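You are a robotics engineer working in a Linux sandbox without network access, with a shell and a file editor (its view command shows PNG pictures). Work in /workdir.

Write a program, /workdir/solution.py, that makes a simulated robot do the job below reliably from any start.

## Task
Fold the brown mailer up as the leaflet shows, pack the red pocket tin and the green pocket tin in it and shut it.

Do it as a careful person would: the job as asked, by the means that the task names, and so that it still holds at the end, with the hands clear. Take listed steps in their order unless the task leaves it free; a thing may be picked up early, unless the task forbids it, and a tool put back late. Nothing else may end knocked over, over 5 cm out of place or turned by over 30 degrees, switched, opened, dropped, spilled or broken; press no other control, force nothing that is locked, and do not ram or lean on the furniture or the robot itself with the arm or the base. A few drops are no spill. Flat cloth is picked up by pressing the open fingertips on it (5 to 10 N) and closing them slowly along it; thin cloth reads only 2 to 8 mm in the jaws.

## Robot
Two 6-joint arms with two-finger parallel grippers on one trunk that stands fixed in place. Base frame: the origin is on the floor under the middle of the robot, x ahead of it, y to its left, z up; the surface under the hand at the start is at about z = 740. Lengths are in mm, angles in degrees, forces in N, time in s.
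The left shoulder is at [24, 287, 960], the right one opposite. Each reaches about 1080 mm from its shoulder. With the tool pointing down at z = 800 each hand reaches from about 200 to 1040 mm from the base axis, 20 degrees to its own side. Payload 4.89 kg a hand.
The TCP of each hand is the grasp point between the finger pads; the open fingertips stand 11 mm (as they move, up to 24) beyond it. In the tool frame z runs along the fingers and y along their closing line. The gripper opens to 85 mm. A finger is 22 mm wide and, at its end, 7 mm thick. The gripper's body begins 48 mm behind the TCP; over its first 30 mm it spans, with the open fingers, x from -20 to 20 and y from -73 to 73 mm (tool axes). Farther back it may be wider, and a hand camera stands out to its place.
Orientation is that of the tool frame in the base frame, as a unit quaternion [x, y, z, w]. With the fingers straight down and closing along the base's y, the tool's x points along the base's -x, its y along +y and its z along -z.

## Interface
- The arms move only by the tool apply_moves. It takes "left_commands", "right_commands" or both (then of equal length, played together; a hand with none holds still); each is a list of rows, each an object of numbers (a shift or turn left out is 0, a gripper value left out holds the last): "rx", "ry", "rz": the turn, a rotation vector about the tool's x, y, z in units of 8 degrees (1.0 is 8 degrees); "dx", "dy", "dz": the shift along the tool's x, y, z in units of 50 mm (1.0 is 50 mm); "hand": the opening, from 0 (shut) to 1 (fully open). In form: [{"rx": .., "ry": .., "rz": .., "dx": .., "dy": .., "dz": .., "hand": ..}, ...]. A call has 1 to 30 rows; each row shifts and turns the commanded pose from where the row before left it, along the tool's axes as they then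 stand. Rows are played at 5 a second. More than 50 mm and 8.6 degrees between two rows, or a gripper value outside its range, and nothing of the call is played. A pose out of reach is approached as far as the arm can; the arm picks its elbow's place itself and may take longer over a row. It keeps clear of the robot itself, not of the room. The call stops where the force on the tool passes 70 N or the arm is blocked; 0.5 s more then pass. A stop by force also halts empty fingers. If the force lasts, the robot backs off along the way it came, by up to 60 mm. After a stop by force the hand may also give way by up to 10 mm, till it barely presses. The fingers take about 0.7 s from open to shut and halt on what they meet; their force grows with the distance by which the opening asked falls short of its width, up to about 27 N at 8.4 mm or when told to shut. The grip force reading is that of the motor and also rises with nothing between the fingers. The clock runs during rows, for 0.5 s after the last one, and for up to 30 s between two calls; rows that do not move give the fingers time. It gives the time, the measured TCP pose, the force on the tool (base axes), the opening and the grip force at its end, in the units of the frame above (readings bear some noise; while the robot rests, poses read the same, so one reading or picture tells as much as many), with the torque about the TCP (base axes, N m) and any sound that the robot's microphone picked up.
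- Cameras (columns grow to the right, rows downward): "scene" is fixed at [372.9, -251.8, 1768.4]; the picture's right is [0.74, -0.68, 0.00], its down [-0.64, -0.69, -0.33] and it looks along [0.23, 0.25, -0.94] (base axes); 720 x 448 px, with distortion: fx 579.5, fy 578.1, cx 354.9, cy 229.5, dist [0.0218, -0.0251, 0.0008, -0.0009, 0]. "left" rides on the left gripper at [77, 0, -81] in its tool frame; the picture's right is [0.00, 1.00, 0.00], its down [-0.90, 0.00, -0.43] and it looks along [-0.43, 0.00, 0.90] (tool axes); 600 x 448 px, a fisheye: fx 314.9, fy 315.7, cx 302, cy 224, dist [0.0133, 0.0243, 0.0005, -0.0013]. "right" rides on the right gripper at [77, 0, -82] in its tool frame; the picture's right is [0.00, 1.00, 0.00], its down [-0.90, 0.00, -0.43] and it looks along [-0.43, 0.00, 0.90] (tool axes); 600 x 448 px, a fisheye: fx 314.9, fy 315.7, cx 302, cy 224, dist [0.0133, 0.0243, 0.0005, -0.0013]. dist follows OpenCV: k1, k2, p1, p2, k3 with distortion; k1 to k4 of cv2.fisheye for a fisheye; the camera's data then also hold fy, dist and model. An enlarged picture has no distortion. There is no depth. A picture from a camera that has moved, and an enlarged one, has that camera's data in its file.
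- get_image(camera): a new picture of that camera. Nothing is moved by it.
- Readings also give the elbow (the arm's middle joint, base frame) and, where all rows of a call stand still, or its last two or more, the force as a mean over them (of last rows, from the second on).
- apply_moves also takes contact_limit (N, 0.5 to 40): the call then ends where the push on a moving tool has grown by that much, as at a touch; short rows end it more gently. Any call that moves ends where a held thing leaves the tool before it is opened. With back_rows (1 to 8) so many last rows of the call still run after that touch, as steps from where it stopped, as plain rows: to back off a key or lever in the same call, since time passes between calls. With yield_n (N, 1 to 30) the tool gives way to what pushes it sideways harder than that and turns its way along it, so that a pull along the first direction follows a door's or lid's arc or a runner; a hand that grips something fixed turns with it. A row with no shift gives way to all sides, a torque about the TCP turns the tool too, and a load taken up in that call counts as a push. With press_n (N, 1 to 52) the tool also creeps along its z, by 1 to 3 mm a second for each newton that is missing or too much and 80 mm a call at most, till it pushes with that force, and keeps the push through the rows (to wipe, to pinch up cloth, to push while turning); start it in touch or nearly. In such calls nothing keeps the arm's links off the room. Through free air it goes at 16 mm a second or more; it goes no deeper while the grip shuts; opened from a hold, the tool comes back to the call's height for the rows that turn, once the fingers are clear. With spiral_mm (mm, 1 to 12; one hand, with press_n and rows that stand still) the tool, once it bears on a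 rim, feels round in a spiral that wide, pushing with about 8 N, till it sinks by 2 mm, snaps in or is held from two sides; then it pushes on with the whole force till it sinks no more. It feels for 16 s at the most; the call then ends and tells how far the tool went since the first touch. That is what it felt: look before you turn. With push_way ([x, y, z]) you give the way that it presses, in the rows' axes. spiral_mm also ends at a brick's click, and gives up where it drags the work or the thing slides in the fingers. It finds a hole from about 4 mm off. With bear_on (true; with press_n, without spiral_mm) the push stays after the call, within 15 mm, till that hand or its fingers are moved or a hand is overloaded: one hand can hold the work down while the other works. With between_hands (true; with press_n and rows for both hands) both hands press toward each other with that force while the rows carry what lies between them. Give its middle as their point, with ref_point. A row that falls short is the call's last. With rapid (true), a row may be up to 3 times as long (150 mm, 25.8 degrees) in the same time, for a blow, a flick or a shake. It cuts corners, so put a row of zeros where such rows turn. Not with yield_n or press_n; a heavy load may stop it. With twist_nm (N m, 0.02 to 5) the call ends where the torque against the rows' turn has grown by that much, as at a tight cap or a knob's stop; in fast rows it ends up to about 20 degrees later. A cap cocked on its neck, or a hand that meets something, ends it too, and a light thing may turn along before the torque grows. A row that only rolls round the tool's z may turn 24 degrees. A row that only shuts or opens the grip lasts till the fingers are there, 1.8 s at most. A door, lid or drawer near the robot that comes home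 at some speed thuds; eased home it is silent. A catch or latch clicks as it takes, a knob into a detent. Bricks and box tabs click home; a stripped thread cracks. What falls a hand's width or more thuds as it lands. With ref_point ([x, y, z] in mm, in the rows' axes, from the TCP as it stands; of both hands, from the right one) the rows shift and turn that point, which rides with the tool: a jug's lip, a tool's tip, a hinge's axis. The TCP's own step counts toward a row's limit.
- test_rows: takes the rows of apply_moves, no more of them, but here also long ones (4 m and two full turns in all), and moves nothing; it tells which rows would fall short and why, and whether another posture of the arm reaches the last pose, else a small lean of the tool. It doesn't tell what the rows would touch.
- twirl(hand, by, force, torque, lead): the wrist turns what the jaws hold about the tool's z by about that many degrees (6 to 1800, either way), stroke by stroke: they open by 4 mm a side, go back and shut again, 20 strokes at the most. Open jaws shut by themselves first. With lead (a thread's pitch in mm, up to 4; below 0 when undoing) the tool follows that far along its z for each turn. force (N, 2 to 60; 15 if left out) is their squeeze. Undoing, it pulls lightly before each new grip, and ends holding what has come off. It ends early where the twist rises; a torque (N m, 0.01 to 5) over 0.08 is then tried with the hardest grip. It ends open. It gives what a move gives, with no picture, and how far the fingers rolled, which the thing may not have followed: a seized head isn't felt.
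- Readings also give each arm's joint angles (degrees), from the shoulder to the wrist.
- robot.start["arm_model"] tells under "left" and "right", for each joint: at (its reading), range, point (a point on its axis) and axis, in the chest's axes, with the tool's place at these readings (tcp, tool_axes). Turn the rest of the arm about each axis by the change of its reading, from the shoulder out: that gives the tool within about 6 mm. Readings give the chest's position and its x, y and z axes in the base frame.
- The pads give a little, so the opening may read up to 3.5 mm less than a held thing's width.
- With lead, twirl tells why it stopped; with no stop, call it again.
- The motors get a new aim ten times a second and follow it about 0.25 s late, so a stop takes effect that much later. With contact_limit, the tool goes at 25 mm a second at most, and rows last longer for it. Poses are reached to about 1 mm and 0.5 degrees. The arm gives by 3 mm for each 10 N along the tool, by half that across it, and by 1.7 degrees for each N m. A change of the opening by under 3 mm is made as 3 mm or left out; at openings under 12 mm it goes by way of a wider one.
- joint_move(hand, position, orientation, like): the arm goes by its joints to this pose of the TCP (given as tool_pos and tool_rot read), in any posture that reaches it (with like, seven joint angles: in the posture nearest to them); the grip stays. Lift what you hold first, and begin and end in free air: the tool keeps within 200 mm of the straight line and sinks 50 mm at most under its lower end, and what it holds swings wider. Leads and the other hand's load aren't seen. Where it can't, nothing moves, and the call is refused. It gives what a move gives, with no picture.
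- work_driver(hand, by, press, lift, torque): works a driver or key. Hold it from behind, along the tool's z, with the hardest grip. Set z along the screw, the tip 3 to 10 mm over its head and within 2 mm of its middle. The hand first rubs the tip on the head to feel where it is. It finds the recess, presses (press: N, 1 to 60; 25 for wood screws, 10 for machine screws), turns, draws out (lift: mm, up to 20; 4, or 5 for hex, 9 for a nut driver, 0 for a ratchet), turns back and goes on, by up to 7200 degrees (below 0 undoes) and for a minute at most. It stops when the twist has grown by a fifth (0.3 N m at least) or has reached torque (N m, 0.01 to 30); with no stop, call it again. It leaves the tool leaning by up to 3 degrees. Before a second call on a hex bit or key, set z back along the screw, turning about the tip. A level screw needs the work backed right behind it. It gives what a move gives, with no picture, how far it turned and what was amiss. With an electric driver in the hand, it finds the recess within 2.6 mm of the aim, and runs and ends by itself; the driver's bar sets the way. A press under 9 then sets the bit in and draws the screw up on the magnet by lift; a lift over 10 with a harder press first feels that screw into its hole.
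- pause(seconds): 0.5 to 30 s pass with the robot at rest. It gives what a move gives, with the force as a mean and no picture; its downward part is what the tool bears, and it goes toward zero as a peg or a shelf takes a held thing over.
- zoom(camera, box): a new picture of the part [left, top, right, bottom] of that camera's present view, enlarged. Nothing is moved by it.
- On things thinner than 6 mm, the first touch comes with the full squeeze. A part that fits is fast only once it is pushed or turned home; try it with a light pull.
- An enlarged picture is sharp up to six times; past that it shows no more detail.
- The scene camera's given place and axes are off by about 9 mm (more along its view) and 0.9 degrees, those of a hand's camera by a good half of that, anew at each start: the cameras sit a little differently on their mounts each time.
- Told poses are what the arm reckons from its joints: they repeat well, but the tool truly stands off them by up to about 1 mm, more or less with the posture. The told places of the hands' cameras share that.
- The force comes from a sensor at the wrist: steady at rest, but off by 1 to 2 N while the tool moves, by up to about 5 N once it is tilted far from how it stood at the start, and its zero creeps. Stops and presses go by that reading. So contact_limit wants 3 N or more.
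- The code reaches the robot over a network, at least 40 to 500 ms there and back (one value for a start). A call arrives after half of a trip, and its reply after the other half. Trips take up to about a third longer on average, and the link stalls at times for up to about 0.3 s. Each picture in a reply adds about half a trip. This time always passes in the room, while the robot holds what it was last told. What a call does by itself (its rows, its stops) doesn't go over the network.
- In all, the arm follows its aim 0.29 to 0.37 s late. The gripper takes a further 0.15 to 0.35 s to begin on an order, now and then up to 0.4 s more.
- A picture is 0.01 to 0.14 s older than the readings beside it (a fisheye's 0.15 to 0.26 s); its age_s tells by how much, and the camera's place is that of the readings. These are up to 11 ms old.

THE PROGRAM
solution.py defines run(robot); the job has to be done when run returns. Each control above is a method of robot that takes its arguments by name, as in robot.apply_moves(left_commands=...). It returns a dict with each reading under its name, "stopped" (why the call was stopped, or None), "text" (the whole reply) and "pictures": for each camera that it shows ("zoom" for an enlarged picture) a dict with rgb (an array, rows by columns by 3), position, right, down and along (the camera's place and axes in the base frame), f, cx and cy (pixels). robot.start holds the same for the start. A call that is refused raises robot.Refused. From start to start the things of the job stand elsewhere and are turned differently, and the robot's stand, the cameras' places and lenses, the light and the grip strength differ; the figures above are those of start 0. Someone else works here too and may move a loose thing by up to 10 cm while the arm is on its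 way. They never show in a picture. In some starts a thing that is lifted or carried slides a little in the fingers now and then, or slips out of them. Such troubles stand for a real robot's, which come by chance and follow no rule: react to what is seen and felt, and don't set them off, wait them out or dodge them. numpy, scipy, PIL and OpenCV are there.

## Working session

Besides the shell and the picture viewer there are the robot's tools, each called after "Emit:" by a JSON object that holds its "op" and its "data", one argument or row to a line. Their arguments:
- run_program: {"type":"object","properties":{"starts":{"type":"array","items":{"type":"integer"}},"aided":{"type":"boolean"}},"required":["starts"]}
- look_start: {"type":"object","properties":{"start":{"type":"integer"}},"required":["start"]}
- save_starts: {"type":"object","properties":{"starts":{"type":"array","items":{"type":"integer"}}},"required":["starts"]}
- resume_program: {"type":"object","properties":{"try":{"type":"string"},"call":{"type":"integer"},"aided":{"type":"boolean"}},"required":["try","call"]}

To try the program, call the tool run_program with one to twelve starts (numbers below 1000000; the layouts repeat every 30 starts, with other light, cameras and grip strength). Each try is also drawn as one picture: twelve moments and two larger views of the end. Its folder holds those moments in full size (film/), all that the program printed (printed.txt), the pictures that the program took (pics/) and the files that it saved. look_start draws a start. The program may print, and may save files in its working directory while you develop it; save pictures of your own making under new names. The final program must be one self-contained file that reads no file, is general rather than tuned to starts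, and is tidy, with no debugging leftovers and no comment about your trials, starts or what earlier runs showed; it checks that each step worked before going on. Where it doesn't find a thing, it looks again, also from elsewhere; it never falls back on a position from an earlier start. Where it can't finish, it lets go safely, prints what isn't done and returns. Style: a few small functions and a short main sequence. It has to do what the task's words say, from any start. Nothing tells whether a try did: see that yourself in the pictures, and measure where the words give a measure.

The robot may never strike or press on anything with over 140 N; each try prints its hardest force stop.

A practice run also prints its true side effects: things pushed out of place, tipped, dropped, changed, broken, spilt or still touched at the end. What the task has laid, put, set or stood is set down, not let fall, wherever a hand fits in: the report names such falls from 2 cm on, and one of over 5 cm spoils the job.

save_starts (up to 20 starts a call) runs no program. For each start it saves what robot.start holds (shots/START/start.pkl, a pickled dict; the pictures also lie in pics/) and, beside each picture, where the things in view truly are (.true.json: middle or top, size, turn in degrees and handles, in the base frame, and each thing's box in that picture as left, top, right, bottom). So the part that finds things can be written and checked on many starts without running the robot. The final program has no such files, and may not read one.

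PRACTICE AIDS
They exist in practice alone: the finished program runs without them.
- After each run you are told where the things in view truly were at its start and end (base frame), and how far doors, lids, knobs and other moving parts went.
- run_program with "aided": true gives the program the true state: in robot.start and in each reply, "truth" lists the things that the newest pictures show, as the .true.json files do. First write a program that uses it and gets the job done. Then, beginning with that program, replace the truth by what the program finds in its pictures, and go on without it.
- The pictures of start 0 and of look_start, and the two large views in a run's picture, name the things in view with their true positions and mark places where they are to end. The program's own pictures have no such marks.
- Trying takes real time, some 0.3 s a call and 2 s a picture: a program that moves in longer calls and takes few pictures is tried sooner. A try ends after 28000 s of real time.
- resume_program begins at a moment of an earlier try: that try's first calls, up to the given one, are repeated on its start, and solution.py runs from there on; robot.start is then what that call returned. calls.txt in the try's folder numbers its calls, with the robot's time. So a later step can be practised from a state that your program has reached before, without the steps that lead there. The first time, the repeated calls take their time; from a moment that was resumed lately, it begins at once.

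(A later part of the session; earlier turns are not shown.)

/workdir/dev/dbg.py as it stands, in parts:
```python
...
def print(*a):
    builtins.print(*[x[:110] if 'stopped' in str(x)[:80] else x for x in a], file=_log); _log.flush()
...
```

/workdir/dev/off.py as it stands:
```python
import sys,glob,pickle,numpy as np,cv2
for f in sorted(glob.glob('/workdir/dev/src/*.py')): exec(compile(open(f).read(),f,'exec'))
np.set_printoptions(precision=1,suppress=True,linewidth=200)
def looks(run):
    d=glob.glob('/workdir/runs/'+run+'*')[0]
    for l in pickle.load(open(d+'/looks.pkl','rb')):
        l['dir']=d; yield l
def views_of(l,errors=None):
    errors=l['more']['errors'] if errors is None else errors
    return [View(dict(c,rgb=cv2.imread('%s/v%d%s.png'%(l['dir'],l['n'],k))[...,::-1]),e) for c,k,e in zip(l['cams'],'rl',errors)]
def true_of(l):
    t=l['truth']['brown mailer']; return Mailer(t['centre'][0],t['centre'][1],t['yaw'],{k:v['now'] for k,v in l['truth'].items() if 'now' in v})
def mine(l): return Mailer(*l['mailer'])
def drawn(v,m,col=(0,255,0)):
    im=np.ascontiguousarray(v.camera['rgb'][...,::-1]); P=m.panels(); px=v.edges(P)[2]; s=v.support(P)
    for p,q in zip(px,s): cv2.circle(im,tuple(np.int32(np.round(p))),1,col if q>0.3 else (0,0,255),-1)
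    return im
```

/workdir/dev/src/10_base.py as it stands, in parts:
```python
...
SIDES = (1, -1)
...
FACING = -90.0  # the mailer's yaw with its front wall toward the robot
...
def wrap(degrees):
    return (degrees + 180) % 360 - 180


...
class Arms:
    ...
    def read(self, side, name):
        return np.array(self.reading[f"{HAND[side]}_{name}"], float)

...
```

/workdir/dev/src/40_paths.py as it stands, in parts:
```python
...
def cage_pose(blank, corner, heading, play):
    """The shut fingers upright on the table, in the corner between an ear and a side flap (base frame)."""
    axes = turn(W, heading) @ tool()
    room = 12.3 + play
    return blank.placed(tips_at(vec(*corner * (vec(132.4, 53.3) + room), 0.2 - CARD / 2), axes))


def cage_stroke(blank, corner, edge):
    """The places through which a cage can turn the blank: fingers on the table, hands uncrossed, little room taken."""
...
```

Emit:
{"op": "run_program", "data": {
  "starts": [8,26,29,13,17],
  "aided": true
}}

```text
start 8: the program ran to its end; ended at 1133 s after 530 calls; force stops 0; side effects: none; picture: runs/042_start8/film.png
truly, at the start (base frame, mm): brown mailer middle [554.0, 1.0, 741.0], turned -127.0 degrees; red pocket tin middle [744.0, 230.0, 749.0], turned -80.0 degrees; brown mailer inside top [557.0, -1.0, 743.0], turned -127.0 degrees; green pocket tin middle [615.0, -408.0, 749.0], turned 18.0 degrees; brown mailer left front ear middle [553.0, 136.0, 741.0], turned to -0.0 degrees (shut 90.0, open 0.0); brown mailer right lid wing middle [625.0, -178.0, 741.0], turned to 0.0 degrees (shut 90.0, open 0.0); brown mailer left outer wall middle [626.0, 97.0, 741.0], turned to -0.0 degrees (shut 90.0, open 0.0); brown mailer front wall middle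 [488.0, 51.0, 741.0], turned to 0.0 degrees (shut 90.0, open 0.0); brown mailer left wall top middle [647.0, 125.0, 741.0], turned to -0.0 degrees (shut 90.0, open 0.0); brown mailer left inner wall middle [667.0, 152.0, 741.0], turned to -0.0 degrees (shut 90.0, open 0.0); brown mailer tuck flap middle [748.0, -144.0, 741.0], turned to -0.0 degrees (shut 90.0, open 0.0); brown mailer lid middle [685.0, -98.0, 741.0], turned to -0.0 degrees (shut 90.0, open 0.0); brown mailer right back ear middle [555.0, -134.0, 741.0], turned to 0.0 degrees (shut 90.0, open 0.0); brown mailer left back ear middle [684.0, 38.0, 741.0], turned to 0.0 degrees (shut 90.0, open 0.0); brown mailer back wall middle [620.0, -49.0, 741.0], turned to -0.0 degrees (shut 90.0, open 0.0); brown mailer right front ear middle [424.0, -36.0, 741.0], turned to -0.0 degrees (shut 90.0, open 0.0)
truly, at the end (base frame, mm): brown mailer middle [479.0, -36.0, 741.0], turned -96.0 degrees; red pocket tin middle [460.0, -1.0, 752.0], turned -91.0 degrees; green pocket tin middle [452.0, -75.0, 752.0], turned -20.0 degrees; brown mailer right lid wing middle [468.0, -109.0, 815.0], turned to 97.4 degrees (shut 90.0, open 0.0); brown mailer tuck flap middle [421.0, -30.0, 854.0], turned to 53.0 degrees (shut 90.0, open 0.0); brown mailer right wall top middle [470.0, -121.0, 805.0], turned to 86.8 degrees (shut 90.0, open 0.0); brown mailer left lid wing middle [483.0, 39.0, 815.0], turned to 96.4 degrees (shut 90.0, open 0.0); brown mailer left wall top middle [487.0, 49.0, 805.0], turned to 86.6 degrees (shut 90.0, open 0.0); brown mailer lid middle [488.0, -37.0, 833.0], turned to 53.6 degrees (shut 90.0, open 0.0); brown mailer right outer wall middle [470.0, -124.0, 773.0], turned to 89.6 degrees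 (shut 90.0, open 0.0); brown mailer right inner wall middle [471.0, -117.0, 774.0], turned to 92.6 degrees (shut 90.0, open 0.0); brown mailer left outer wall middle [488.0, 52.0, 773.0], turned to 89.6 degrees (shut 90.0, open 0.0); brown mailer front wall middle [428.0, -31.0, 773.0], turned to 90.9 degrees (shut 90.0, open 0.0); brown mailer back wall middle [529.0, -41.0, 773.0], turned to 91.1 degrees (shut 90.0, open 0.0)
truly, parts that move: brown mailer left front ear turns from 90 (shut) to 0 (open) degrees: -0 at the start, -32.2 to 172 on the way, 90 at the end; brown mailer right lid wing turns from 90 (shut) to 0 (open) degrees: 0 at the start, -9 to 172 on the way, 97.4 at the end; brown mailer left outer wall turns from 90 (shut) to 0 (open) degrees: -0 at the start, -0 to 90.4 on the way, 89.6 at the end; brown mailer front wall turns from 90 (shut) to 0 (open) degrees: 0 at the start, 0 to 148 on the way, 90.9 at the end; brown mailer left wall top turns from 90 (shut) to 0 (open) degrees: -0 at the start, -0.5 to 98.4 on the way, 86.6 at the end; brown mailer left inner wall turns from 90 (shut) to 0 (open) degrees: -0 at the start, -0 to 109.2 on the way, 92.8 at the end; brown mailer tuck flap turns from 90 (shut) to 0 (open) degrees: -0 at the start, -0.7 to 84.4 on the way, 53 at the end; brown mailer lid turns from 90 (shut) to 0 (open) degrees: -0 at the start, -3.5 to 86.7 on the way, 53.6 at the end

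start 26: the program ran to its end; ended at 919 s after 485 calls; force stops 0; side effects: none; picture: runs/042_start26/film.png
truly, at the start (base frame, mm): brown mailer middle [737.0, -63.0, 741.0], turned 27.0 degrees; red pocket tin middle [907.0, 304.0, 749.0], turned 76.0 degrees; brown mailer inside top [735.0, -60.0, 743.0], turned 27.0 degrees; green pocket tin middle [876.0, -253.0, 749.0], turned -31.0 degrees; brown mailer tuck flap middle [626.0, 152.0, 741.0], turned to -0.0 degrees (shut 90.0, open 0.0); brown mailer left front ear middle [679.0, -185.0, 741.0], turned to -0.0 degrees (shut 90.0, open 0.0); brown mailer left inner wall middle [570.0, -150.0, 741.0], turned to -0.0 degrees (shut 90.0, open 0.0); brown mailer left wall top middle [600.0, -134.0, 741.0], turned to -0.0 degrees (shut 90.0, open 0.0); brown mailer right lid wing middle [751.0, 129.0, 741.0], turned to 0.0 degrees (shut 90.0, open 0.0); brown mailer left outer wall middle [631.0, -118.0, 741.0], turned to -0.0 degrees (shut 90.0, open 0.0); brown mailer lid middle [662.0, 83.0, 741.0], turned to -0.0 degrees (shut 90.0, open 0.0); brown mailer front wall middle [775.0, -137.0, 741.0], turned to 0.0 degrees (shut 90.0, open 0.0); brown mailer left lid wing middle [573.0, 37.0, 741.0], turned to 0.0 degrees (shut 90.0, open 0.0); brown mailer right back ear middle [795.0, 59.0, 741.0], turned to 0.0 degrees (shut 90.0, open 0.0); brown mailer left back ear middle [604.0, -40.0, 741.0], turned to 0.0 degrees (shut 90.0, open 0.0); brown mailer back wall middle [699.0, 11.0, 741.0], turned to -0.0 degrees (shut 90.0, open 0.0)
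truly, at the end (base frame, mm): brown mailer right wall top middle [665.0, -85.0, 804.0], turned to 92.0 degrees (shut 90.0, open 0.0); brown mailer left wall top middle [683.0, 85.0, 804.0], turned to 92.4 degrees (shut 90.0, open 0.0); brown mailer right lid wing middle [667.0, -74.0, 779.0], turned to 96.2 degrees (shut 90.0, open 0.0); brown mailer right outer wall middle [664.0, -88.0, 773.0], turned to 89.6 degrees (shut 90.0, open 0.0); brown mailer right inner wall middle [665.0, -81.0, 774.0], turned to 87.3 degrees (shut 90.0, open 0.0); brown mailer left lid wing middle [683.0, 73.0, 779.0], turned to 96.9 degrees (shut 90.0, open 0.0); brown mailer left outer wall middle [683.0, 88.0, 773.0], turned to 89.6 degrees (shut 90.0, open 0.0); brown mailer left inner wall middle [683.0, 81.0, 774.0], turned to 86.9 degrees (shut 90.0, open 0.0); brown mailer lid middle [674.0, 0.0, 802.0], turned to 91.5 degrees (shut 90.0, open 0.0); brown mailer front wall middle [622.0, 5.0, 773.0], turned to 89.3 degrees (shut 90.0, open 0.0); brown mailer tuck flap middle [625.0, 5.0, 772.0], turned to 88.1 degrees (shut 90.0, open 0.0); brown mailer back wall middle [724.0, -6.0, 773.0], turned to 91.1 degrees (shut 90.0, open 0.0)
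truly, parts that move: brown mailer tuck flap turns from 90 (shut) to 0 (open) degrees: -0 at the start, -0 to 110.6 on the way, 88.1 at the end; brown mailer left front ear turns from 90 (shut) to 0 (open) degrees: -0 at the start, -39.1 to 172 on the way, 89.4 at the end; brown mailer left inner wall turns from 90 (shut) to 0 (open) degrees: -0 at the start, -0 to 109.2 on the way, 86.9 at the end; brown mailer left wall top turns from 90 (shut) to 0 (open) degrees: -0 at the start, -0.4 to 98.9 on the way, 92.4 at the end; brown mailer right lid wing turns from 90 (shut) to 0 (open) degrees: 0 at the start, -10.6 to 172 on the way, 96.2 at the end; brown mailer left outer wall turns from 90 (shut) to 0 (open) degrees: -0 at the start, -0.1 to 90.5 on the way, 89.6 at the end; brown mailer lid turns from 90 (shut) to 0 (open) degrees: -0 at the start, -1.4 to 91.5 on the way, 91.5 at the end; brown mailer front wall turns from 90 (shut) to 0 (open) degrees: 0 at the start, -0.1 to 149.6 on the way, 89.3 at the end

start 29: the program ran to its end; ended at 887 s after 440 calls; force stops 0; side effects: none; picture: runs/042_start29/film.png
truly, at the start (base frame, mm): brown mailer middle [613.0, -26.0, 741.0], turned 146.0 degrees; red pocket tin middle [527.0, 215.0, 749.0], turned -95.0 degrees; brown mailer inside top [611.0, -29.0, 743.0], turned 146.0 degrees; green pocket tin middle [608.0, -448.0, 749.0], turned -120.0 degrees; brown mailer right front ear middle [570.0, 102.0, 741.0], turned to -0.0 degrees (shut 90.0, open 0.0); brown mailer right inner wall middle [457.0, 80.0, 741.0], turned to -0.0 degrees (shut 90.0, open 0.0); brown mailer right wall top middle [485.0, 61.0, 741.0], turned to -0.0 degrees (shut 90.0, open 0.0); brown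 mailer right outer wall middle [514.0, 42.0, 741.0], turned to -0.0 degrees (shut 90.0, open 0.0); brown mailer left lid wing middle [603.0, -218.0, 741.0], turned to 0.0 degrees (shut 90.0, open 0.0); brown mailer front wall middle [660.0, 42.0, 741.0], turned to 0.0 degrees (shut 90.0, open 0.0); brown mailer right back ear middle [478.0, -33.0, 741.0], turned to 0.0 degrees (shut 90.0, open 0.0); brown mailer left back ear middle [656.0, -154.0, 741.0], turned to 0.0 degrees (shut 90.0, open 0.0); brown mailer tuck flap middle [476.0, -226.0, 741.0], turned to -0.0 degrees (shut 90.0, open 0.0); brown mailer lid middle [520.0, -162.0, 741.0], turned to -0.0 degrees (shut 90.0, open 0.0); brown mailer left inner wall middle [769.0, -133.0, 741.0], turned to -0.0 degrees (shut 90.0, open 0.0); brown mailer left wall top middle [741.0, -113.0, 741.0], turned to -0.0 degrees (shut 90.0, open 0.0)
truly, at the end (base frame, mm): brown mailer right wall top middle [519.0, -83.0, 804.0], turned to 91.7 degrees (shut 90.0, open 0.0); brown mailer left wall top middle [538.0, 87.0, 804.0], turned to 91.9 degrees (shut 90.0, open 0.0); brown mailer right lid wing middle [522.0, -72.0, 779.0], turned to 96.6 degrees (shut 90.0, open 0.0); brown mailer right outer wall middle [519.0, -86.0, 773.0], turned to 89.6 degrees (shut 90.0, open 0.0); brown mailer right inner wall middle [519.0, -79.0, 774.0], turned to 87.7 degrees (shut 90.0, open 0.0); brown mailer left lid wing middle [538.0, 76.0, 779.0], turned to 96.4 degrees (shut 90.0, open 0.0); brown mailer left outer wall middle [538.0, 90.0, 773.0], turned to 89.6 degrees (shut 90.0, open 0.0); brown mailer left inner wall middle [538.0, 83.0, 774.0], turned to 87.4 degrees (shut 90.0, open 0.0); brown mailer lid middle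 [529.0, 2.0, 802.0], turned to 91.5 degrees (shut 90.0, open 0.0); brown mailer front wall middle [477.0, 8.0, 773.0], turned to 89.3 degrees (shut 90.0, open 0.0); brown mailer back wall middle [579.0, -4.0, 773.0], turned to 91.1 degrees (shut 90.0, open 0.0)
truly, parts that move: brown mailer right front ear turns from 90 (shut) to 0 (open) degrees: -0 at the start, -41.1 to 171.9 on the way, 89.4 at the end; brown mailer right inner wall turns from 90 (shut) to 0 (open) degrees: -0 at the start, -0 to 108.8 on the way, 87.7 at the end; brown mailer right wall top turns from 90 (shut) to 0 (open) degrees: -0 at the start, -0 to 98 on the way, 91.7 at the end; brown mailer right outer wall turns from 90 (shut) to 0 (open) degrees: -0 at the start, -0 to 90.4 on the way, 89.6 at the end; brown mailer left lid wing turns from 90 (shut) to 0 (open) degrees: 0 at the start, 0 to 172 on the way, 96.4 at the end; brown mailer front wall turns from 90 (shut) to 0 (open) degrees: 0 at the start, 0 to 150 on the way, 89.3 at the end; brown mailer right back ear turns from 90 (shut) to 0 (open) degrees: 0 at the start, -50.6 to 164 on the way, 89.5 at the end; brown mailer left back ear turns from 90 (shut) to 0 (open) degrees: 0 at the start, -50.6 to 168.1 on the way, 89.5 at the end

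start 13: the program ran to its end; ended at 886 s after 499 calls; force stops 0; side effects: none; picture: runs/042_start13/film.png
truly, at the start (base frame, mm): brown mailer middle [537.0, -117.0, 741.0], turned -126.0 degrees; red pocket tin middle [698.0, 253.0, 749.0], turned -176.0 degrees; brown mailer inside top [540.0, -119.0, 743.0], turned -126.0 degrees; green pocket tin middle [581.0, -511.0, 749.0], turned -30.0 degrees; brown mailer right back ear middle [540.0, -252.0, 741.0], turned to 0.0 degrees (shut 90.0, open 0.0); brown mailer left inner wall middle [648.0, 36.0, 741.0], turned to -0.0 degrees (shut 90.0, open 0.0); brown mailer right lid wing middle [612.0, -294.0, 741.0], turned to 0.0 degrees (shut 90.0, open 0.0); brown mailer left front ear middle [534.0, 18.0, 741.0], turned to -0.0 degrees (shut 90.0, open 0.0); brown mailer left wall top middle [628.0, 9.0, 741.0], turned to -0.0 degrees (shut 90.0, open 0.0); brown mailer right inner wall middle [427.0, -270.0, 741.0], turned to -0.0 degrees (shut 90.0, open 0.0); brown mailer right wall top middle [447.0, -243.0, 741.0], turned to -0.0 degrees (shut 90.0, open 0.0); brown mailer right outer wall middle [467.0, -214.0, 741.0], turned to -0.0 degrees (shut 90.0, open 0.0); brown mailer left outer wall middle [607.0, -20.0, 741.0], turned to -0.0 degrees (shut 90.0, open 0.0); brown mailer back wall middle [605.0, -166.0, 741.0], turned to -0.0 degrees (shut 90.0, open 0.0); brown mailer lid middle [671.0, -213.0, 741.0], turned to -0.0 degrees (shut 90.0, open 0.0); brown mailer right front ear middle [408.0, -156.0, 741.0], turned to -0.0 degrees (shut 90.0, open 0.0)
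truly, at the end (base frame, mm): brown mailer middle [481.0, 28.0, 742.0], turned -95.0 degrees; red pocket tin middle [484.0, 61.0, 752.0], turned -178.0 degrees; brown mailer inside top [485.0, 28.0, 743.0], turned -95.0 degrees; green pocket tin middle [536.0, -333.0, 749.0], turned -45.0 degrees; brown mailer right lid wing middle [525.0, -76.0, 854.0], turned to 0.8 degrees (shut 90.0, open 0.0); brown mailer tuck flap middle [532.0, 24.0, 932.0], turned to 1.0 degrees (shut 90.0, open 0.0); brown mailer left lid wing middle [540.0, 124.0, 854.0], turned to 0.8 degrees (shut 90.0, open 0.0); brown mailer right wall top middle [474.0, -57.0, 804.0], turned to 93.0 degrees (shut 90.0, open 0.0); brown mailer left wall top middle [488.0, 113.0, 804.0], turned to 94.9 degrees (shut 90.0, open 0.0); brown mailer lid middle [533.0, 24.0, 854.0], turned to 0.7 degrees (shut 90.0, open 0.0); brown mailer right outer wall middle [474.0, -60.0, 773.0], turned to 89.6 degrees (shut 90.0, open 0.0); brown mailer right inner wall middle [474.0, -53.0, 774.0], turned to 86.4 degrees (shut 90.0, open 0.0); brown mailer left outer wall middle [488.0, 116.0, 773.0], turned to 89.6 degrees (shut 90.0, open 0.0); brown mailer left inner wall middle [487.0, 109.0, 773.0], turned to 84.4 degrees (shut 90.0, open 0.0); brown mailer front wall middle [429.0, 32.0, 773.0], turned to 89.4 degrees (shut 90.0, open 0.0); brown mailer back wall middle [533.0, 24.0, 773.0], turned to 89.4 degrees (shut 90.0, open 0.0)
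truly, parts that move: brown mailer right back ear turns from 90 (shut) to 0 (open) degrees: 0 at the start, -43.4 to 163.6 on the way, 89.4 at the end; brown mailer left inner wall turns from 90 (shut) to 0 (open) degrees: -0 at the start, -0 to 109.1 on the way, 84.4 at the end; brown mailer right lid wing turns from 90 (shut) to 0 (open) degrees: 0 at the start, 0 to 1.2 on the way, 0.8 at the end; brown mailer left front ear turns from 90 (shut) to 0 (open) degrees: -0 at the start, -45.8 to 172 on the way, 89.4 at the end; brown mailer left wall top turns from 90 (shut) to 0 (open) degrees: -0 at the start, -0.5 to 98.5 on the way, 94.9 at the end; brown mailer right inner wall turns from 90 (shut) to 0 (open) degrees: -0 at the start, -0 to 108.9 on the way, 86.4 at the end; brown mailer right wall top turns from 90 (shut) to 0 (open) degrees: -0 at the start, -0 to 98.2 on the way, 93 at the end; brown mailer right outer wall turns from 90 (shut) to 0 (open) degrees: -0 at the start, -0 to 90.4 on the way, 89.6 at the end

start 17: the program ran to its end; ended at 869 s after 428 calls; force stops 0; side effects: none; picture: runs/042_start17/film.png
truly, at the start (base frame, mm): brown mailer middle [700.0, -68.0, 741.0], turned 2.0 degrees; red pocket tin middle [781.0, 328.0, 749.0], turned -86.0 degrees; brown mailer inside top [700.0, -64.0, 743.0], turned 2.0 degrees; green pocket tin middle [704.0, -285.0, 749.0], turned -108.0 degrees; brown mailer tuck flap middle [691.0, 174.0, 741.0], turned to -0.0 degrees (shut 90.0, open 0.0); brown mailer left lid wing middle [594.0, 92.0, 741.0], turned to 0.0 degrees (shut 90.0, open 0.0); brown mailer lid middle [694.0, 96.0, 741.0], turned to -0.0 degrees (shut 90.0, open 0.0); brown mailer left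 back ear middle [590.0, 9.0, 741.0], turned to 0.0 degrees (shut 90.0, open 0.0); brown mailer back wall middle [697.0, 15.0, 741.0], turned to -0.0 degrees (shut 90.0, open 0.0); brown mailer right lid wing middle [794.0, 100.0, 741.0], turned to 0.0 degrees (shut 90.0, open 0.0); brown mailer left front ear middle [595.0, -154.0, 741.0], turned to -0.0 degrees (shut 90.0, open 0.0); brown mailer front wall middle [703.0, -151.0, 741.0], turned to 0.0 degrees (shut 90.0, open 0.0); brown mailer right back ear middle [804.0, 17.0, 741.0], turned to 0.0 degrees (shut 90.0, open 0.0); brown mailer left outer wall middle [580.0, -73.0, 741.0], turned to -0.0 degrees (shut 90.0, open 0.0); brown mailer left wall top middle [545.0, -74.0, 741.0], turned to -0.0 degrees (shut 90.0, open 0.0); brown mailer left inner wall middle [511.0, -75.0, 741.0], turned to -0.0 degrees (shut 90.0, open 0.0)
truly, at the end (base frame, mm): brown mailer right wall top middle [563.0, -84.0, 804.0], turned to 92.2 degrees (shut 90.0, open 0.0); brown mailer left wall top middle [574.0, 86.0, 804.0], turned to 91.9 degrees (shut 90.0, open 0.0); brown mailer right lid wing middle [565.0, -74.0, 779.0], turned to 96.6 degrees (shut 90.0, open 0.0); brown mailer right outer wall middle [563.0, -88.0, 773.0], turned to 89.6 degrees (shut 90.0, open 0.0); brown mailer right inner wall middle [563.0, -81.0, 774.0], turned to 87.1 degrees (shut 90.0, open 0.0); brown mailer left lid wing middle [575.0, 75.0, 779.0], turned to 96.4 degrees (shut 90.0, open 0.0); brown mailer left outer wall middle [574.0, 89.0, 773.0], turned to 89.6 degrees (shut 90.0, open 0.0); brown mailer left inner wall middle [574.0, 82.0, 774.0], turned to 87.5 degrees (shut 90.0, open 0.0); brown mailer lid middle [569.0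, 1.0, 802.0], turned to 91.5 degrees (shut 90.0, open 0.0); brown mailer front wall middle [517.0, 4.0, 773.0], turned to 89.3 degrees (shut 90.0, open 0.0); brown mailer back wall middle [619.0, -3.0, 773.0], turned to 91.1 degrees (shut 90.0, open 0.0)
truly, parts that move: brown mailer tuck flap turns from 90 (shut) to 0 (open) degrees: -0 at the start, -0.8 to 109.1 on the way, 88.1 at the end; brown mailer left lid wing turns from 90 (shut) to 0 (open) degrees: 0 at the start, 0 to 172 on the way, 96.4 at the end; brown mailer lid turns from 90 (shut) to 0 (open) degrees: -0 at the start, -3.5 to 91.5 on the way, 91.5 at the end; brown mailer left back ear turns from 90 (shut) to 0 (open) degrees: 0 at the start, -46.4 to 168.2 on the way, 89.5 at the end; brown mailer back wall turns from 90 (shut) to 0 (open) degrees: -0 at the start, -0 to 152.7 on the way, 91.1 at the end; brown mailer right lid wing turns from 90 (shut) to 0 (open) degrees: 0 at the start, -9.5 to 172 on the way, 96.6 at the end; brown mailer left front ear turns from 90 (shut) to 0 (open) degrees: -0 at the start, -48 to 172 on the way, 89.4 at the end; brown mailer front wall turns from 90 (shut) to 0 (open) degrees: 0 at the start, 0 to 151.9 on the way, 89.3 at the end
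```

```bash
cd /workdir; python3 dev/s.py 042 24
```

```text
042_start13 s>=0.72 edge 370.0 [537 -117 -126] [494 -31 -130] [461 -13 -121] [455 -7 -107] [454 3 -93] fr90 ba45 ba91 FEr93 BEr91 FEl96 BEl94 oR40 oL40 * oR90 * oL90 r[-13 -1] r[-33 0] END tL=95 tR=93
     #62 STOP stopped in row 19 (right hand): the force on the tool changed by as much as was asked; the commanded
     bringing the blank to the table's edge: stopped in row 19 (right hand): the force on the tool changed by as mu
     #76 STOP stopped in row 12 (right hand): the force on the tool changed by as much as was asked; the commanded
     bringing the blank to the table's edge: stopped in row 12 (right hand): the force on the tool changed by as mu
     #90 STOP stopped in row 11 (right hand): the force on the tool changed by as much as was asked; the commanded
     bringing the blank to the table's edge: stopped in row 11 (right hand): the force on the tool changed by as mu
     #300 JUMP brown mailer [483.0, 1.0, 742.0] [483.0, 27.0, 741.0] -93.0 -94.0 seen #299
     #333 STOP stopped in row 10 (left hand): the held thing left the tool; the commanded pose is now the measured
     packing the red tin: the tin is not in the jaws
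     #395 STOP stopped in row 8 (right hand): the held thing left the tool; the commanded pose is now the measured
     packing the green tin: the tin is not in the jaws
     #428 STOP stopped in row 6 (right hand): the held thing left the tool; the commanded pose is now the measured
     packing the green tin: the tin is not in the jaws
     packing the green tin: the tin is not in the jaws
     packing the green tin: the tin is not in the jaws
     FAILED packing the green tin
042_start17 s>=0.66 edge 472.0 [700 -68 2] [555 0 -89] fr91 ba44 ba92 FEr96 BEr92 FEl96 BEl94 oR40 oL40 * oR90 * oL90 r[-14 -1] r[-35 0] g[24 11] tu68 wR97 wL96 li38 li92 DONE END tu?88 wL=96 li=92 wR=97 tL=92 tR=92
042_start26 s>=0.67 edge 566.0 [737 -63 27] [717 -7 -1] [651 -18 -78] [642 -5 -88] fr89 ba45 ba90 FEr93 BEr93 FEl96 BEl95 oR40 oL40 * oR90 * oL90 r[-12 -3] r[-32 0] g[23 14] tu69 wR96 wL97 li38 li92 DONE END tu?88 tL=92 wR=96 li=92 wL=97 tR=92
     setting the green tin aside: the tin is not in the jaws
042_start29 s>=0.64 edge 422.0 [613 -26 146] [593 -2 -179] [501 15 -105] [503 0 -92] fr90 ba45 ba93 FEr96 BEr91 FEl96 BEl94 oR40 oL40 * oR90 * oL90 r[-15 -2] r[-35 -1] g[22 12] tu68 wR97 wL96 li38 li92 DONE END tR=92 wL=96 tu?88 li=92 tL=92 wR=97
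042_start8 s>=0.68 edge 368.0 [554 1 -127] [455 13 -99] [452 0 -91] fr88 ba44 ba93 FEr96 BEr91 FEl96 BEl93 oR40 oL40 * oR90 * oL90 r[-13 -1] r[-34 1] g[23 12] tu68 wR98 wL97 li8 li38 li53 li53 li54 li54 END wR=97 tL=87 tu=53 li=54 tR=87 wL=96
     #416 JUMP red pocket tin [455.0, 27.0, 752.0] [469.0, 31.0, 752.0] -93.0 -98.0 seen #415
     #416 STOP stopped in row 3 (left hand): the held thing left the tool; the commanded pose is now the measured o
     #429 JUMP brown mailer [488.0, -11.0, 755.0] [487.0, -8.0, 741.0] -101.0 -100.0 seen #428
     #429 STOP stopped in row 3 (left hand): the held thing left the tool; the commanded pose is now the measured o
     #473 STOP stopped in row 2 (right hand): the held thing left the tool; the commanded pose is now the measured
     #490 STOP stopped in row 2 (right hand): the held thing left the tool; the commanded pose is now the measured
     #507 STOP stopped in row 2 (right hand): the held thing left the tool; the commanded pose is now the measured
     #524 STOP stopped in row 2 (right hand): the held thing left the tool; the commanded pose is now the measured
     FAILED tucking the flap in
```

```bash
cd /workdir; cat > dev/f.sh <<'E'
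#!/bin/bash
# f.sh run from to [keep-regex of fold names]
awk -v a=$2 -v b=$3 '/^#/{n=substr($1,2)+0} n>=a&&n<=b' /workdir/runs/$1/full.txt | python3 -c "
import sys,re
k='${4:-XX}'
for l in sys.stdin:
    l=re.sub(r' (?!(?:%s)[=?])[A-Za-z]{2,3}[=?]-?\d+'%k,'',l.strip()); l=re.sub(r' e\[-?[01] -?[01] -?[01]\]','',l); l=re.sub(r'([LR])\[-?[0-2] -?[0-2] -?[0-2]\]',r'\1',l); print(l.replace(' | ',' ')[:170])"
E
chmod +x dev/f.sh; dev/f.sh 042_start8 404 476 'li|tu|wL|wR'
```

```text
#404 step_back [399 12 741] y-111 t0 wR=98 tu=67 li=8 wL=96 L w0 R w0
#410 take [399 12 741] y-111 t0 wR=98 tu=67 li=8 wL=96 L w30 R w0
in place 0.71 0.60
#414 take [407 8 754] y-115 t15 wR?98 tu=78 li=5 wL=112 L[1 0 7] w33 R w0
#415 carry_back [472 -1 741] y-98 t0 wR?98 tu=68 li=11 wL=116 L[2 -2 5] w34 R w0
#416 let_go [481 1 741] y-103 t0 wR=98 tu=68 li=10 wL=97 L w31 R w0
#417 step_back [481 1 741] y-103 t0 wR=98 tu=68 li=10 wL=97 L w0 R w0
#423 take [481 1 741] y-103 t0 wR=98 tu=68 li=10 wL=97 L w30 R w0
in place 0.74 0.63
#427 take [492 -5 755] y-107 t15 wR?98 tu=78 li=6 wL=108 L[1 0 9] e[-1 1 2] w32 R w0
#428 carry_back [488 -11 755] y-101 t15 wR?98 tu=76 li=4 wL=101 L[-2 1 6] w32 R w0
#429 let_go [487 -8 741] y-100 t0 wR=98 tu=68 li=12 wL=97 L e[2 0 -5] w32 R w0
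#430 step_back [487 -8 741] y-100 t0 wR=98 tu=68 li=12 wL=97 L w0 R w0
#436 take [487 -8 741] y-100 t0 wR=98 tu=68 li=12 wL=97 L w30 R w0
in place 0.73 0.51
#440 take [485 -14 742] y-100 t0 wR?98 tu=66 li=18 wL=106 L w3 R w0
#441 carry_back [485 -7 743] y-90 t1 wR?98 tu=66 li=18 wL=106 L w3 R w0
#442 let_go [489 -9 741] y-92 t0 wR=98 tu=66 li=17 wL=97 L w30 R w0
#443 step_back [489 -9 741] y-92 t0 wR=98 tu=66 li=17 wL=97 L w0 R w0
#449 press [489 -9 741] y-92 t0 wR=98 tu=66 li=17 wL=97 L w0 R w0
in place 0.75 0.70
#453 press [489 -9 741] y-92 t0 wR=98 tu=66 li=17 wL=97 L w0 R w0
#454 press [489 -9 742] y-92 t0 wR=98 tu=66 li=17 wL=97 L[4 -4 18] e[0 1 5] w0 R w0
#455 lower_lid [489 -9 742] y-92 t0 wR=98 tu=66 li=17 wL=97 L[4 -4 18] e[0 1 5] w0 R w0
#456 lower_lid [488 -9 741] y-93 t0 wR=98 tu=66 li=38 wL=97 L[2 -3 17] e[0 1 5] w0 R w0
#457 step_back [488 -9 741] y-92 t0 wR=98 tu=66 li=38 wL=97 L w0 R w0
#463 press [488 -9 741] y-92 t0 wR=98 tu=66 li=38 wL=97 L w0 R w0
in place 0.68 0.66
#467 press [488 -9 741] y-92 t0 wR=98 tu=66 li=38 wL=97 L w0 R w0
#468 press [488 -14 741] y-92 t0 wR=98 tu=66 li=38 wL=97 L w0 R w0
#469 tuck_in [488 -15 741] y-92 t0 wR=98 tu=66 li=38 wL=97 L w0 R w65
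#470 tuck_in [504 -16 742] y-92 t0 wR=98 tu=80 li=66 wL=97 L w0 R w39
#471 tuck_in [503 -16 741] y-92 t0 wR=98 tu=44 li=86 wL=97 L w0 R[1 -1 17] e[0 0 7] w65
#473 tuck_in [481 -16 741] y-94 t0 wR=98 tu=52 li=67 wL=96 L w0 R w62
#474 step_back [481 -16 741] y-94 t0 wR=98 tu=52 li=53 wL=96 L w0 R w0
```

```bash
cd /workdir; dev/f.sh 042_start13 294 302 'tL|iL'; dev/f.sh 042_start13 388 398; dev/f.sh 042_start13 420 431; grep -E "green|red" runs/042_start13/log.txt | grep -v jaws; python3 - <<'E'
exec(open('/workdir/dev/off.py').read())
o=None
for l in looks('042_start13'):
    t=l['truth'].get('green pocket tin'); k=(t['centre'],t.get('tilt'))
    if l['n']>380 and (k!=o or l['why']=='pick_up'): print(l['n'],l['why'],k,l['more']['tins']['green'])
    o=k
E
```

```text
#294 lock_side [483 1 741] y-93 t0 L[2 2 5] w3 R[4 -2 32] e[0 2 13] w9
#295 let_go [483 1 741] y-93 t0 L[0 1 7] e[0 0 2] w3 R w30
#296 press [483 1 742] y-93 t0 L[0 2 5] e[0 0 2] w3 R w0
#297 press [483 1 742] y-93 t0 L[1 2 6] e[0 0 2] w3 R w0
#298 press [483 1 741] y-93 t0 L[0 3 6] e[0 0 2] w3 R[1 -5 38] e[0 1 16] w0
#299 lock_side [483 1 742] y-93 t0 L[0 2 6] e[0 0 2] w3 R w0
#300 let_go [483 27 741] y-94 t0 L w30 R w0
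#301 step_back [483 27 741] y-94 t0 L w0 R w0
#390 pick_up [481 28 742] y-95 t0 L w0 R w85
#394 carry_tin [481 28 742] y-95 t0 L w0 R w53
#395 carry_tin [481 28 742] y-95 t0 L w0 R e[212 84 -1] w0
#396 carry_tin [481 28 742] y-95 t0 L w0 R w0
#397 let_go [481 28 742] y-95 t0 L w0 R w20
#398 let_go [481 28 742] y-95 t0 L w20 R w20
#423 pick_up [481 28 742] y-95 t0 L w0 R w85
#427 carry_tin [481 28 742] y-95 t0 L w0 R w53
#428 carry_tin [481 28 742] y-95 t0 L w0 R e[141 59 -1] w3
#429 carry_tin [481 28 742] y-95 t0 L w0 R w0
#430 let_go [481 28 742] y-95 t0 L w0 R w20
#431 let_go [481 28 742] y-95 t0 L w20 R w20
  #333 STOP stopped in row 10 (left hand): the held thing left the tool; the commanded pose is now the measured 
  #377 red [-13 -1 11] d[ 0.5 -0.6]
  #389 red [-33 0 11] d[ 0.6 -0.4]
  #395 STOP stopped in row 8 (right hand): the held thing left the tool; the commanded pose is now the measured 
  #428 STOP stopped in row 6 (right hand): the held thing left the tool; the commanded pose is now the measured 
FAILED packing the green tin
393 pick_up ([581.0, -511.0, 749.0], 0) [ 582.  -511.5]
404 look ([553.0, -401.0, 749.0], 0) [ 581.  -510.5]
426 pick_up ([553.0, -401.0, 749.0], 0) [ 552.5 -402. ]
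437 look ([532.0, -332.0, 749.0], 0) [ 552.5 -400. ]
459 pick_up ([532.0, -332.0, 749.0], 0) [ 533.  -332.5]
468 look ([533.0, -332.0, 749.0], 0) [ 532.5 -331.5]
490 pick_up ([533.0, -332.0, 749.0], 0) [ 534.  -333.5]
499 look ([536.0, -333.0, 749.0], 0) [ 533.5 -332. ]
```

```bash
cd /workdir; dev/f.sh 042_start13 454 464;  dev/f.sh 042_start13 490 494; dev/f.sh 042_start8 384 403 'li|tu|wL|wR'; grep -E "^#(41[0-9]|40[0-9]) " runs/042_start8/log.txt;  grep -B3 -A12 carry_tin runs/042_start26/full.txt | grep carry_tin | sed -E 's/\|.*\|//' | head -8; python3 - <<'E'
exec(open('/workdir/dev/off.py').read())
ims=[]
for l in looks('042_start13'):
    if l['n'] in (459,): ims.append(cv2.imread('%s/v%dr.png'%(l['dir'],l['n'])))
for l in looks('042_start8'):
    if l['n'] in (466,): ims+=[drawn(v,mine(l)) for v in views_of(l)]; print(mine(l).x,mine(l).y,mine(l).yaw,{k:round(v) for k,v in mine(l).folds.items()})
cv2.imwrite('/workdir/tmp/m.png',cv2.resize(np.hstack(ims),None,fx=.7,fy=.7))
E
```

```text
#456 pick_up [481 28 742] y-95 t0 L w0 R w85
#460 carry_tin [481 28 742] y-95 t0 L w0 R[3 -3 15] e[1 0 6] w47
#461 let_go [481 28 742] y-95 t0 L w0 R w67
#462 let_go [481 28 742] y-95 t0 L w20 R w67
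#463 step_back [481 28 742] y-95 t0 L w0 R w0
#491 carry_tin [481 28 742] y-95 t0 L w0 R[1 -2 17] e[0 0 6] w46
#492 let_go [481 28 742] y-95 t0 L w0 R w66
#493 let_go [481 28 742] y-95 t0 L w20 R w66
#494 step_back [481 28 742] y-95 t0 L w0 R w0
#384 take [478 7 742] y-91 t0 wR=98 tu=68 L w0 R w10
#385 fold_wing [478 7 742] y-91 t0 wR=98 tu=68 L[2 -3 0] w47 R w10
#386 fold_wing [478 7 742] y-91 t0 wR=98 tu=68 wL=172 L[4 -4 1] w7 R[-3 2 0] w10
#388 let_go [478 7 742] y-92 t0 wR=98 tu=68 wL=97 L[3 -2 1] w85 R w10
#389 let_go [478 6 741] y-92 t0 wR=98 tu=68 wL=97 L[3 -3 1] w85 R w30
#390 step_back [478 6 741] y-92 t0 wR=98 tu=68 wL=97 L w0 R w0
#396 press [478 6 741] y-92 t0 wR=98 tu=68 wL=97 L w0 R w0
in place 0.76 0.71
#400 press [478 6 741] y-92 t0 wR=98 tu=68 wL=97 L[2 -3 1] w0 R w0
#401 press [478 1 741] y-91 t0 wR=98 tu=68 wL=97 L w0 R w0
#402 lower_lid [478 1 741] y-91 t0 wR=98 tu=68 wL=97 L w0 R w0
#403 lower_lid [399 12 741] y-111 t0 wR=98 tu=67 li=8 wL=96 L w0 R w0
#409 li s0.72 [399 12 -111] d[-2.5 1.0 -0.0] li=8
#47 carry_tin  L[-1 1 0] e[0 0 0] w53 R[1 1 2] e[0 0 0] w0
#48 carry_tin  L[-1 1 0] e[-1 0 0] w53 R[1 1 2] e[0 0 0] w0
#49 carry_tin  L[0 1 0] e[0 0 1] w53 R[1 1 2] e[0 0 0] w0
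#61 carry_tin  L[-1 2 -1] e[0 0 0] w0 R[1 0 1] e[0 0 0] w0
#92 carry_tin  L[0 0 0] e[0 0 0] w0 R[1 0 1] e[0 0 0] w53
#93 carry_tin  L[-1 0 -1] e[0 0 0] w0 R[1 0 0] e[0 0 0] w53
#94 carry_tin  L[-1 0 -1] e[0 0 0] w0 R[1 0 1] e[0 0 0] w53
#362 carry_tin  L[0 -1 0] e[-1 1 0] w53 R[-1 1 1] e[0 0 0] w0
485.7581208592987 -8.443223084776438 267.57421694489335 {'front': 90, 'back': 90, 'lid': 39, 'tuck': 66, ('front ear', 1): 90, ('back ear', 1): 90, ('wing', 1): 98, ('outer', 1): 90, ('top', 1): 90, ('inner', 1): 90, ('front ear', -1): 90, ('back ear', -1): 90, ('wing', -1): 98, ('outer', -1): 90, ('top', -1): 90, ('inner', -1): 90}
```

View /workdir/tmp/m.png

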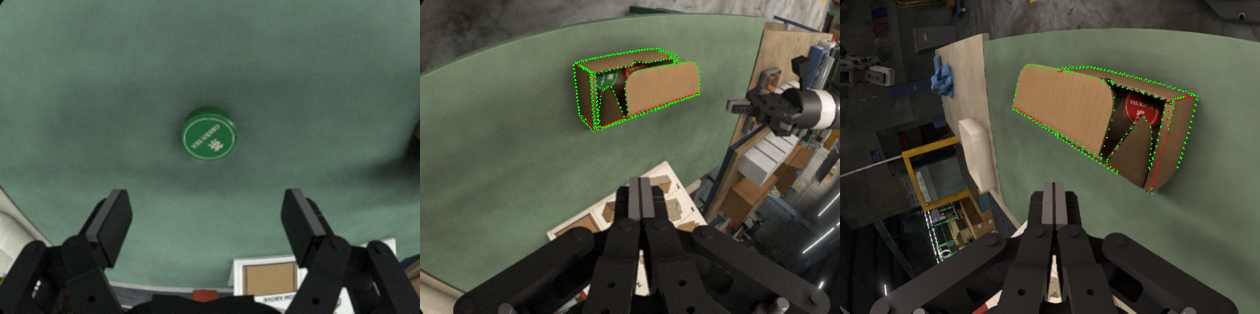

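```bash
cd /workdir; dev/f.sh 042_start13 57 105 | grep drag; grep STOP runs/042_start13/log.txt | head -1; python3 - <<'E'
exec(open('/workdir/dev/off.py').read())
for l in looks('042_start26'):
    t=l['truth'].get('green pocket tin')
    if 40<l['n']<100: print(l['n'],l['why'],t['centre'],l['more']['tins']['green'])
for l in looks('042_start13'):
    if l['n'] in (61,75,89,103):
        b=mine(l); corner, places = max(((corner, cage_stroke(b, corner, 370)) for corner in itertools.product(SIDES, SIDES)),key=lambda stroke: (len(stroke[1]), -cage_pose(b, stroke[0], 0, 0)[0][1]))
        print(l['n'],corner,len(places),[(round(p.x),round(p.yaw)) for p in places[::4]],[cage_pose(places[0],np.multiply(s,corner),45,1.2)[0] for s in SIDES], wrap(FACING - places[len(places) // 2].yaw) // 90 * 90 + 45)
E
```

```text
#57 drag_blank [537 -117 741] y-126 t0  L w0 R w0
#61 drag_blank [537 -117 741] y-126 t0  L w0 R w0
#62 drag_blank [495 -29 742] y-130 t0  L e[-55 53 0] w0 R[-1 2 4] e[56 -52 2] w0
#71 drag_blank [494 -31 742] y-130 t0  L w0 R w0
#75 drag_blank [494 -31 742] y-130 t0  L w0 R w0
#76 drag_blank [461 -9 742] y-122 t0  L e[-62 52 0] w0 R[-1 2 3] e[62 -52 2] w0
#85 drag_blank [461 -13 742] y-121 t0  L w0 R w0
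#89 drag_blank [461 -13 742] y-121 t0  L w0 R w0
#90 drag_blank [455 -5 742] y-108 t0  L e[-31 27 0] w0 R[-1 1 3] e[31 -28 2] w0
#99 drag_blank [455 -7 742] y-107 t0  L w0 R w0
#103 drag_blank [455 -7 742] y-107 t0  L w0 R w0
#104 drag_blank [457 1 742] y-93 t0  L[-2 2 5] e[0 0 2] w0 R[1 -1 4] w0
#105 drag_blank [454 3 742] y-93 t0  L[1 2 6] e[1 1 2] w0 R w0
  #62 STOP stopped in row 19 (right hand): the force on the tool changed by as much as was asked; the commandedTraceback (most recent call last):
  File "<stdin>", line 4, in <module>
KeyError: 'green'
```

```bash
cd /workdir; python3 - <<'E'
exec(open('/workdir/dev/off.py').read())
for l in looks('042_start26'):
    t=l['truth'].get('green pocket tin')
    if 44<l['n']<100: print(l['n'],l['why'],t['centre'],l['more']['tins'].get('green'))
ims=[]
for l in looks('042_start13'):
    if l['n'] in (60,74,88,102):
        b=mine(l); corner, places = max(((corner, cage_stroke(b, corner, 370)) for corner in itertools.product(SIDES, SIDES)),key=lambda stroke: (len(stroke[1]), -cage_pose(b, stroke[0], 0, 0)[0][1]))
        print(l['n'],corner,len(places),[(round(p.x),round(p.yaw)) for p in places[::4]],[cage_pose(places[0],np.multiply(s,corner),45,1.2)[0] for s in SIDES], wrap(FACING - places[len(places) // 2].yaw) // 90 * 90 + 45)
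E
for r in 042_start8 042_start17 042_start26 042_start29 041_start3 041_start18; do echo $r $(grep drag runs/$r/full.txt | sed -E 's/.*\| (L.*)/\1/; s/ e\[[^]]*\] w0//g' | tr '\n' ';'); done; ls runs/042_start13/film
```

```text
46 pick_up [876.0, -253.0, 749.0] [ 876.5 -254.5]
56 look [876.0, -253.0, 749.0] [ 876.5 -254.5]
60 pick_up [876.0, -253.0, 749.0] [ 876.5 -254.5]
69 look [806.0, -323.0, 749.0] [ 876.5 -254. ]
75 locate_tins [806.0, -323.0, 749.0] [ 876.5 -254. ]
81 locate_tins [806.0, -323.0, 749.0] [ 876.5 -254. ]
87 locate_tins [806.0, -323.0, 749.0] [ 876.5 -254. ]
91 pick_up [806.0, -323.0, 749.0] [ 806.  -324.5]
60 (1, 1) 13 [(452, 234), (452, 246), (452, 258), (452, 270)] [array([ 420.7, -157.4,  764.4]), array([483.3, 157.4, 764.4])] 45.0
74 (1, 1) 15 [(452, 230), (452, 242), (452, 253), (452, 264)] [array([ 409.8, -154.8,  764.4]), array([494.2, 154.8, 764.4])] 45.0
88 (1, 1) 12 [(452, 238), (452, 250), (452, 261)] [array([ 432.7, -159.3,  764.4]), array([471.3, 159.3, 764.4])] 45.0
102 (1, 1) 7 [(452, 253), (452, 264)] [array([ 472.1, -159.2,  764.4]), array([431.9, 159.2, 764.4])] 45.0
042_start8 L[0 0 0] R[0 0 0];L[0 0 0] R[0 0 0];L[-2 2 5] R[0 0 0];L[0 2 4] R[0 0 0];L[0 1 0] R[0 0 0];L[0 0 0] R[0 0 0];L[-1 1 2] R[1 -1 1];L[0 0 0] R[0 0 0];
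042_start17 L[0 0 0] R[-1 0 0];L[0 1 0] R[-1 1 1];L[0 0 0] R[-1 1 1];L[0 1 0] R[-1 0 1];L[0 0 0] R[-1 1 1];
042_start26 L[-1 0 0] R[0 0 1];L[0 0 1] R[0 0 0];L[0 0 1] R[0 -3 5];L[-1 1 0] R[3 0 5];L[-1 1 0] R[0 0 0];L[0 0 0] R[1 0 1];L[-1 1 0] R[3 0 6];L[-1 0 0] R[3 -1 6];L[-1 1 0] R[2 2 6];L[-1 -1 1] R[0 1 1];L[-1 -1 0] R[0 1 1];L[-1 -1 1] R[2 2 5];L[-1 -1 0] R[-1 3 5];
042_start29 L[0 0 0] R[0 1 1];L[0 -1 0] R[0 0 0];L[0 0 0] R[-1 3 7];L[0 0 0] R[3 0 6];L[0 0 0] R[0 0 0];L[0 0 0] R[0 -1 0];L[-2 -1 6] R[1 0 0];L[-2 -1 6] R[1 1 0];L[-2 2 7] R[1 0 0];L[0 0 1] R[0 0 0];L[0 0 0] R[1 1 0];L[-1 0 1] R[1 0 0];L[0 0 0] R[0 0 0];
041_start3 L[0 0 0] R[0 -1 0];L[1 0 1] R[0 0 0];L[1 1 2] R[0 -1 0];L[1 0 0] R[0 0 0];L[1 -1 0] R[0 0 1];L[0 0 1] R[-1 0 1];L[0 0 1] R[-1 -1 0];L[-3 -1 8] R[0 1 0];L[-3 -1 8] R[0 0 -1];L[-3 2 9] R[0 -1 0];
041_start18 L[0 0 0] R[0 -1 0];L[0 0 0] R[0 -1 -1];L[0 -1 0] R[1 2 5];L[0 0 0] R[1 -3 5];L[0 0 0] R[-1 0 0];L[0 0 0] R[-1 -1 0];L[-2 -2 5] R[0 0 0];L[-2 -1 6] R[-1 0 0];L[-2 2 6] R[-1 -1 0];L[0 0 0] R[-1 0 0];L[0 0 1] R[-1 0 0];L[-1 1 2] R[0 0 1];L[0 0 0] R[-1 0 -1];
00_0s.png
01_28s.png
02_69s.png
03_104s.png
04_137s.png
05_210s.png
06_263s.png
07_389s.png
08_485s.png
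09_599s.png
10_823s.png
11_886s.png
```

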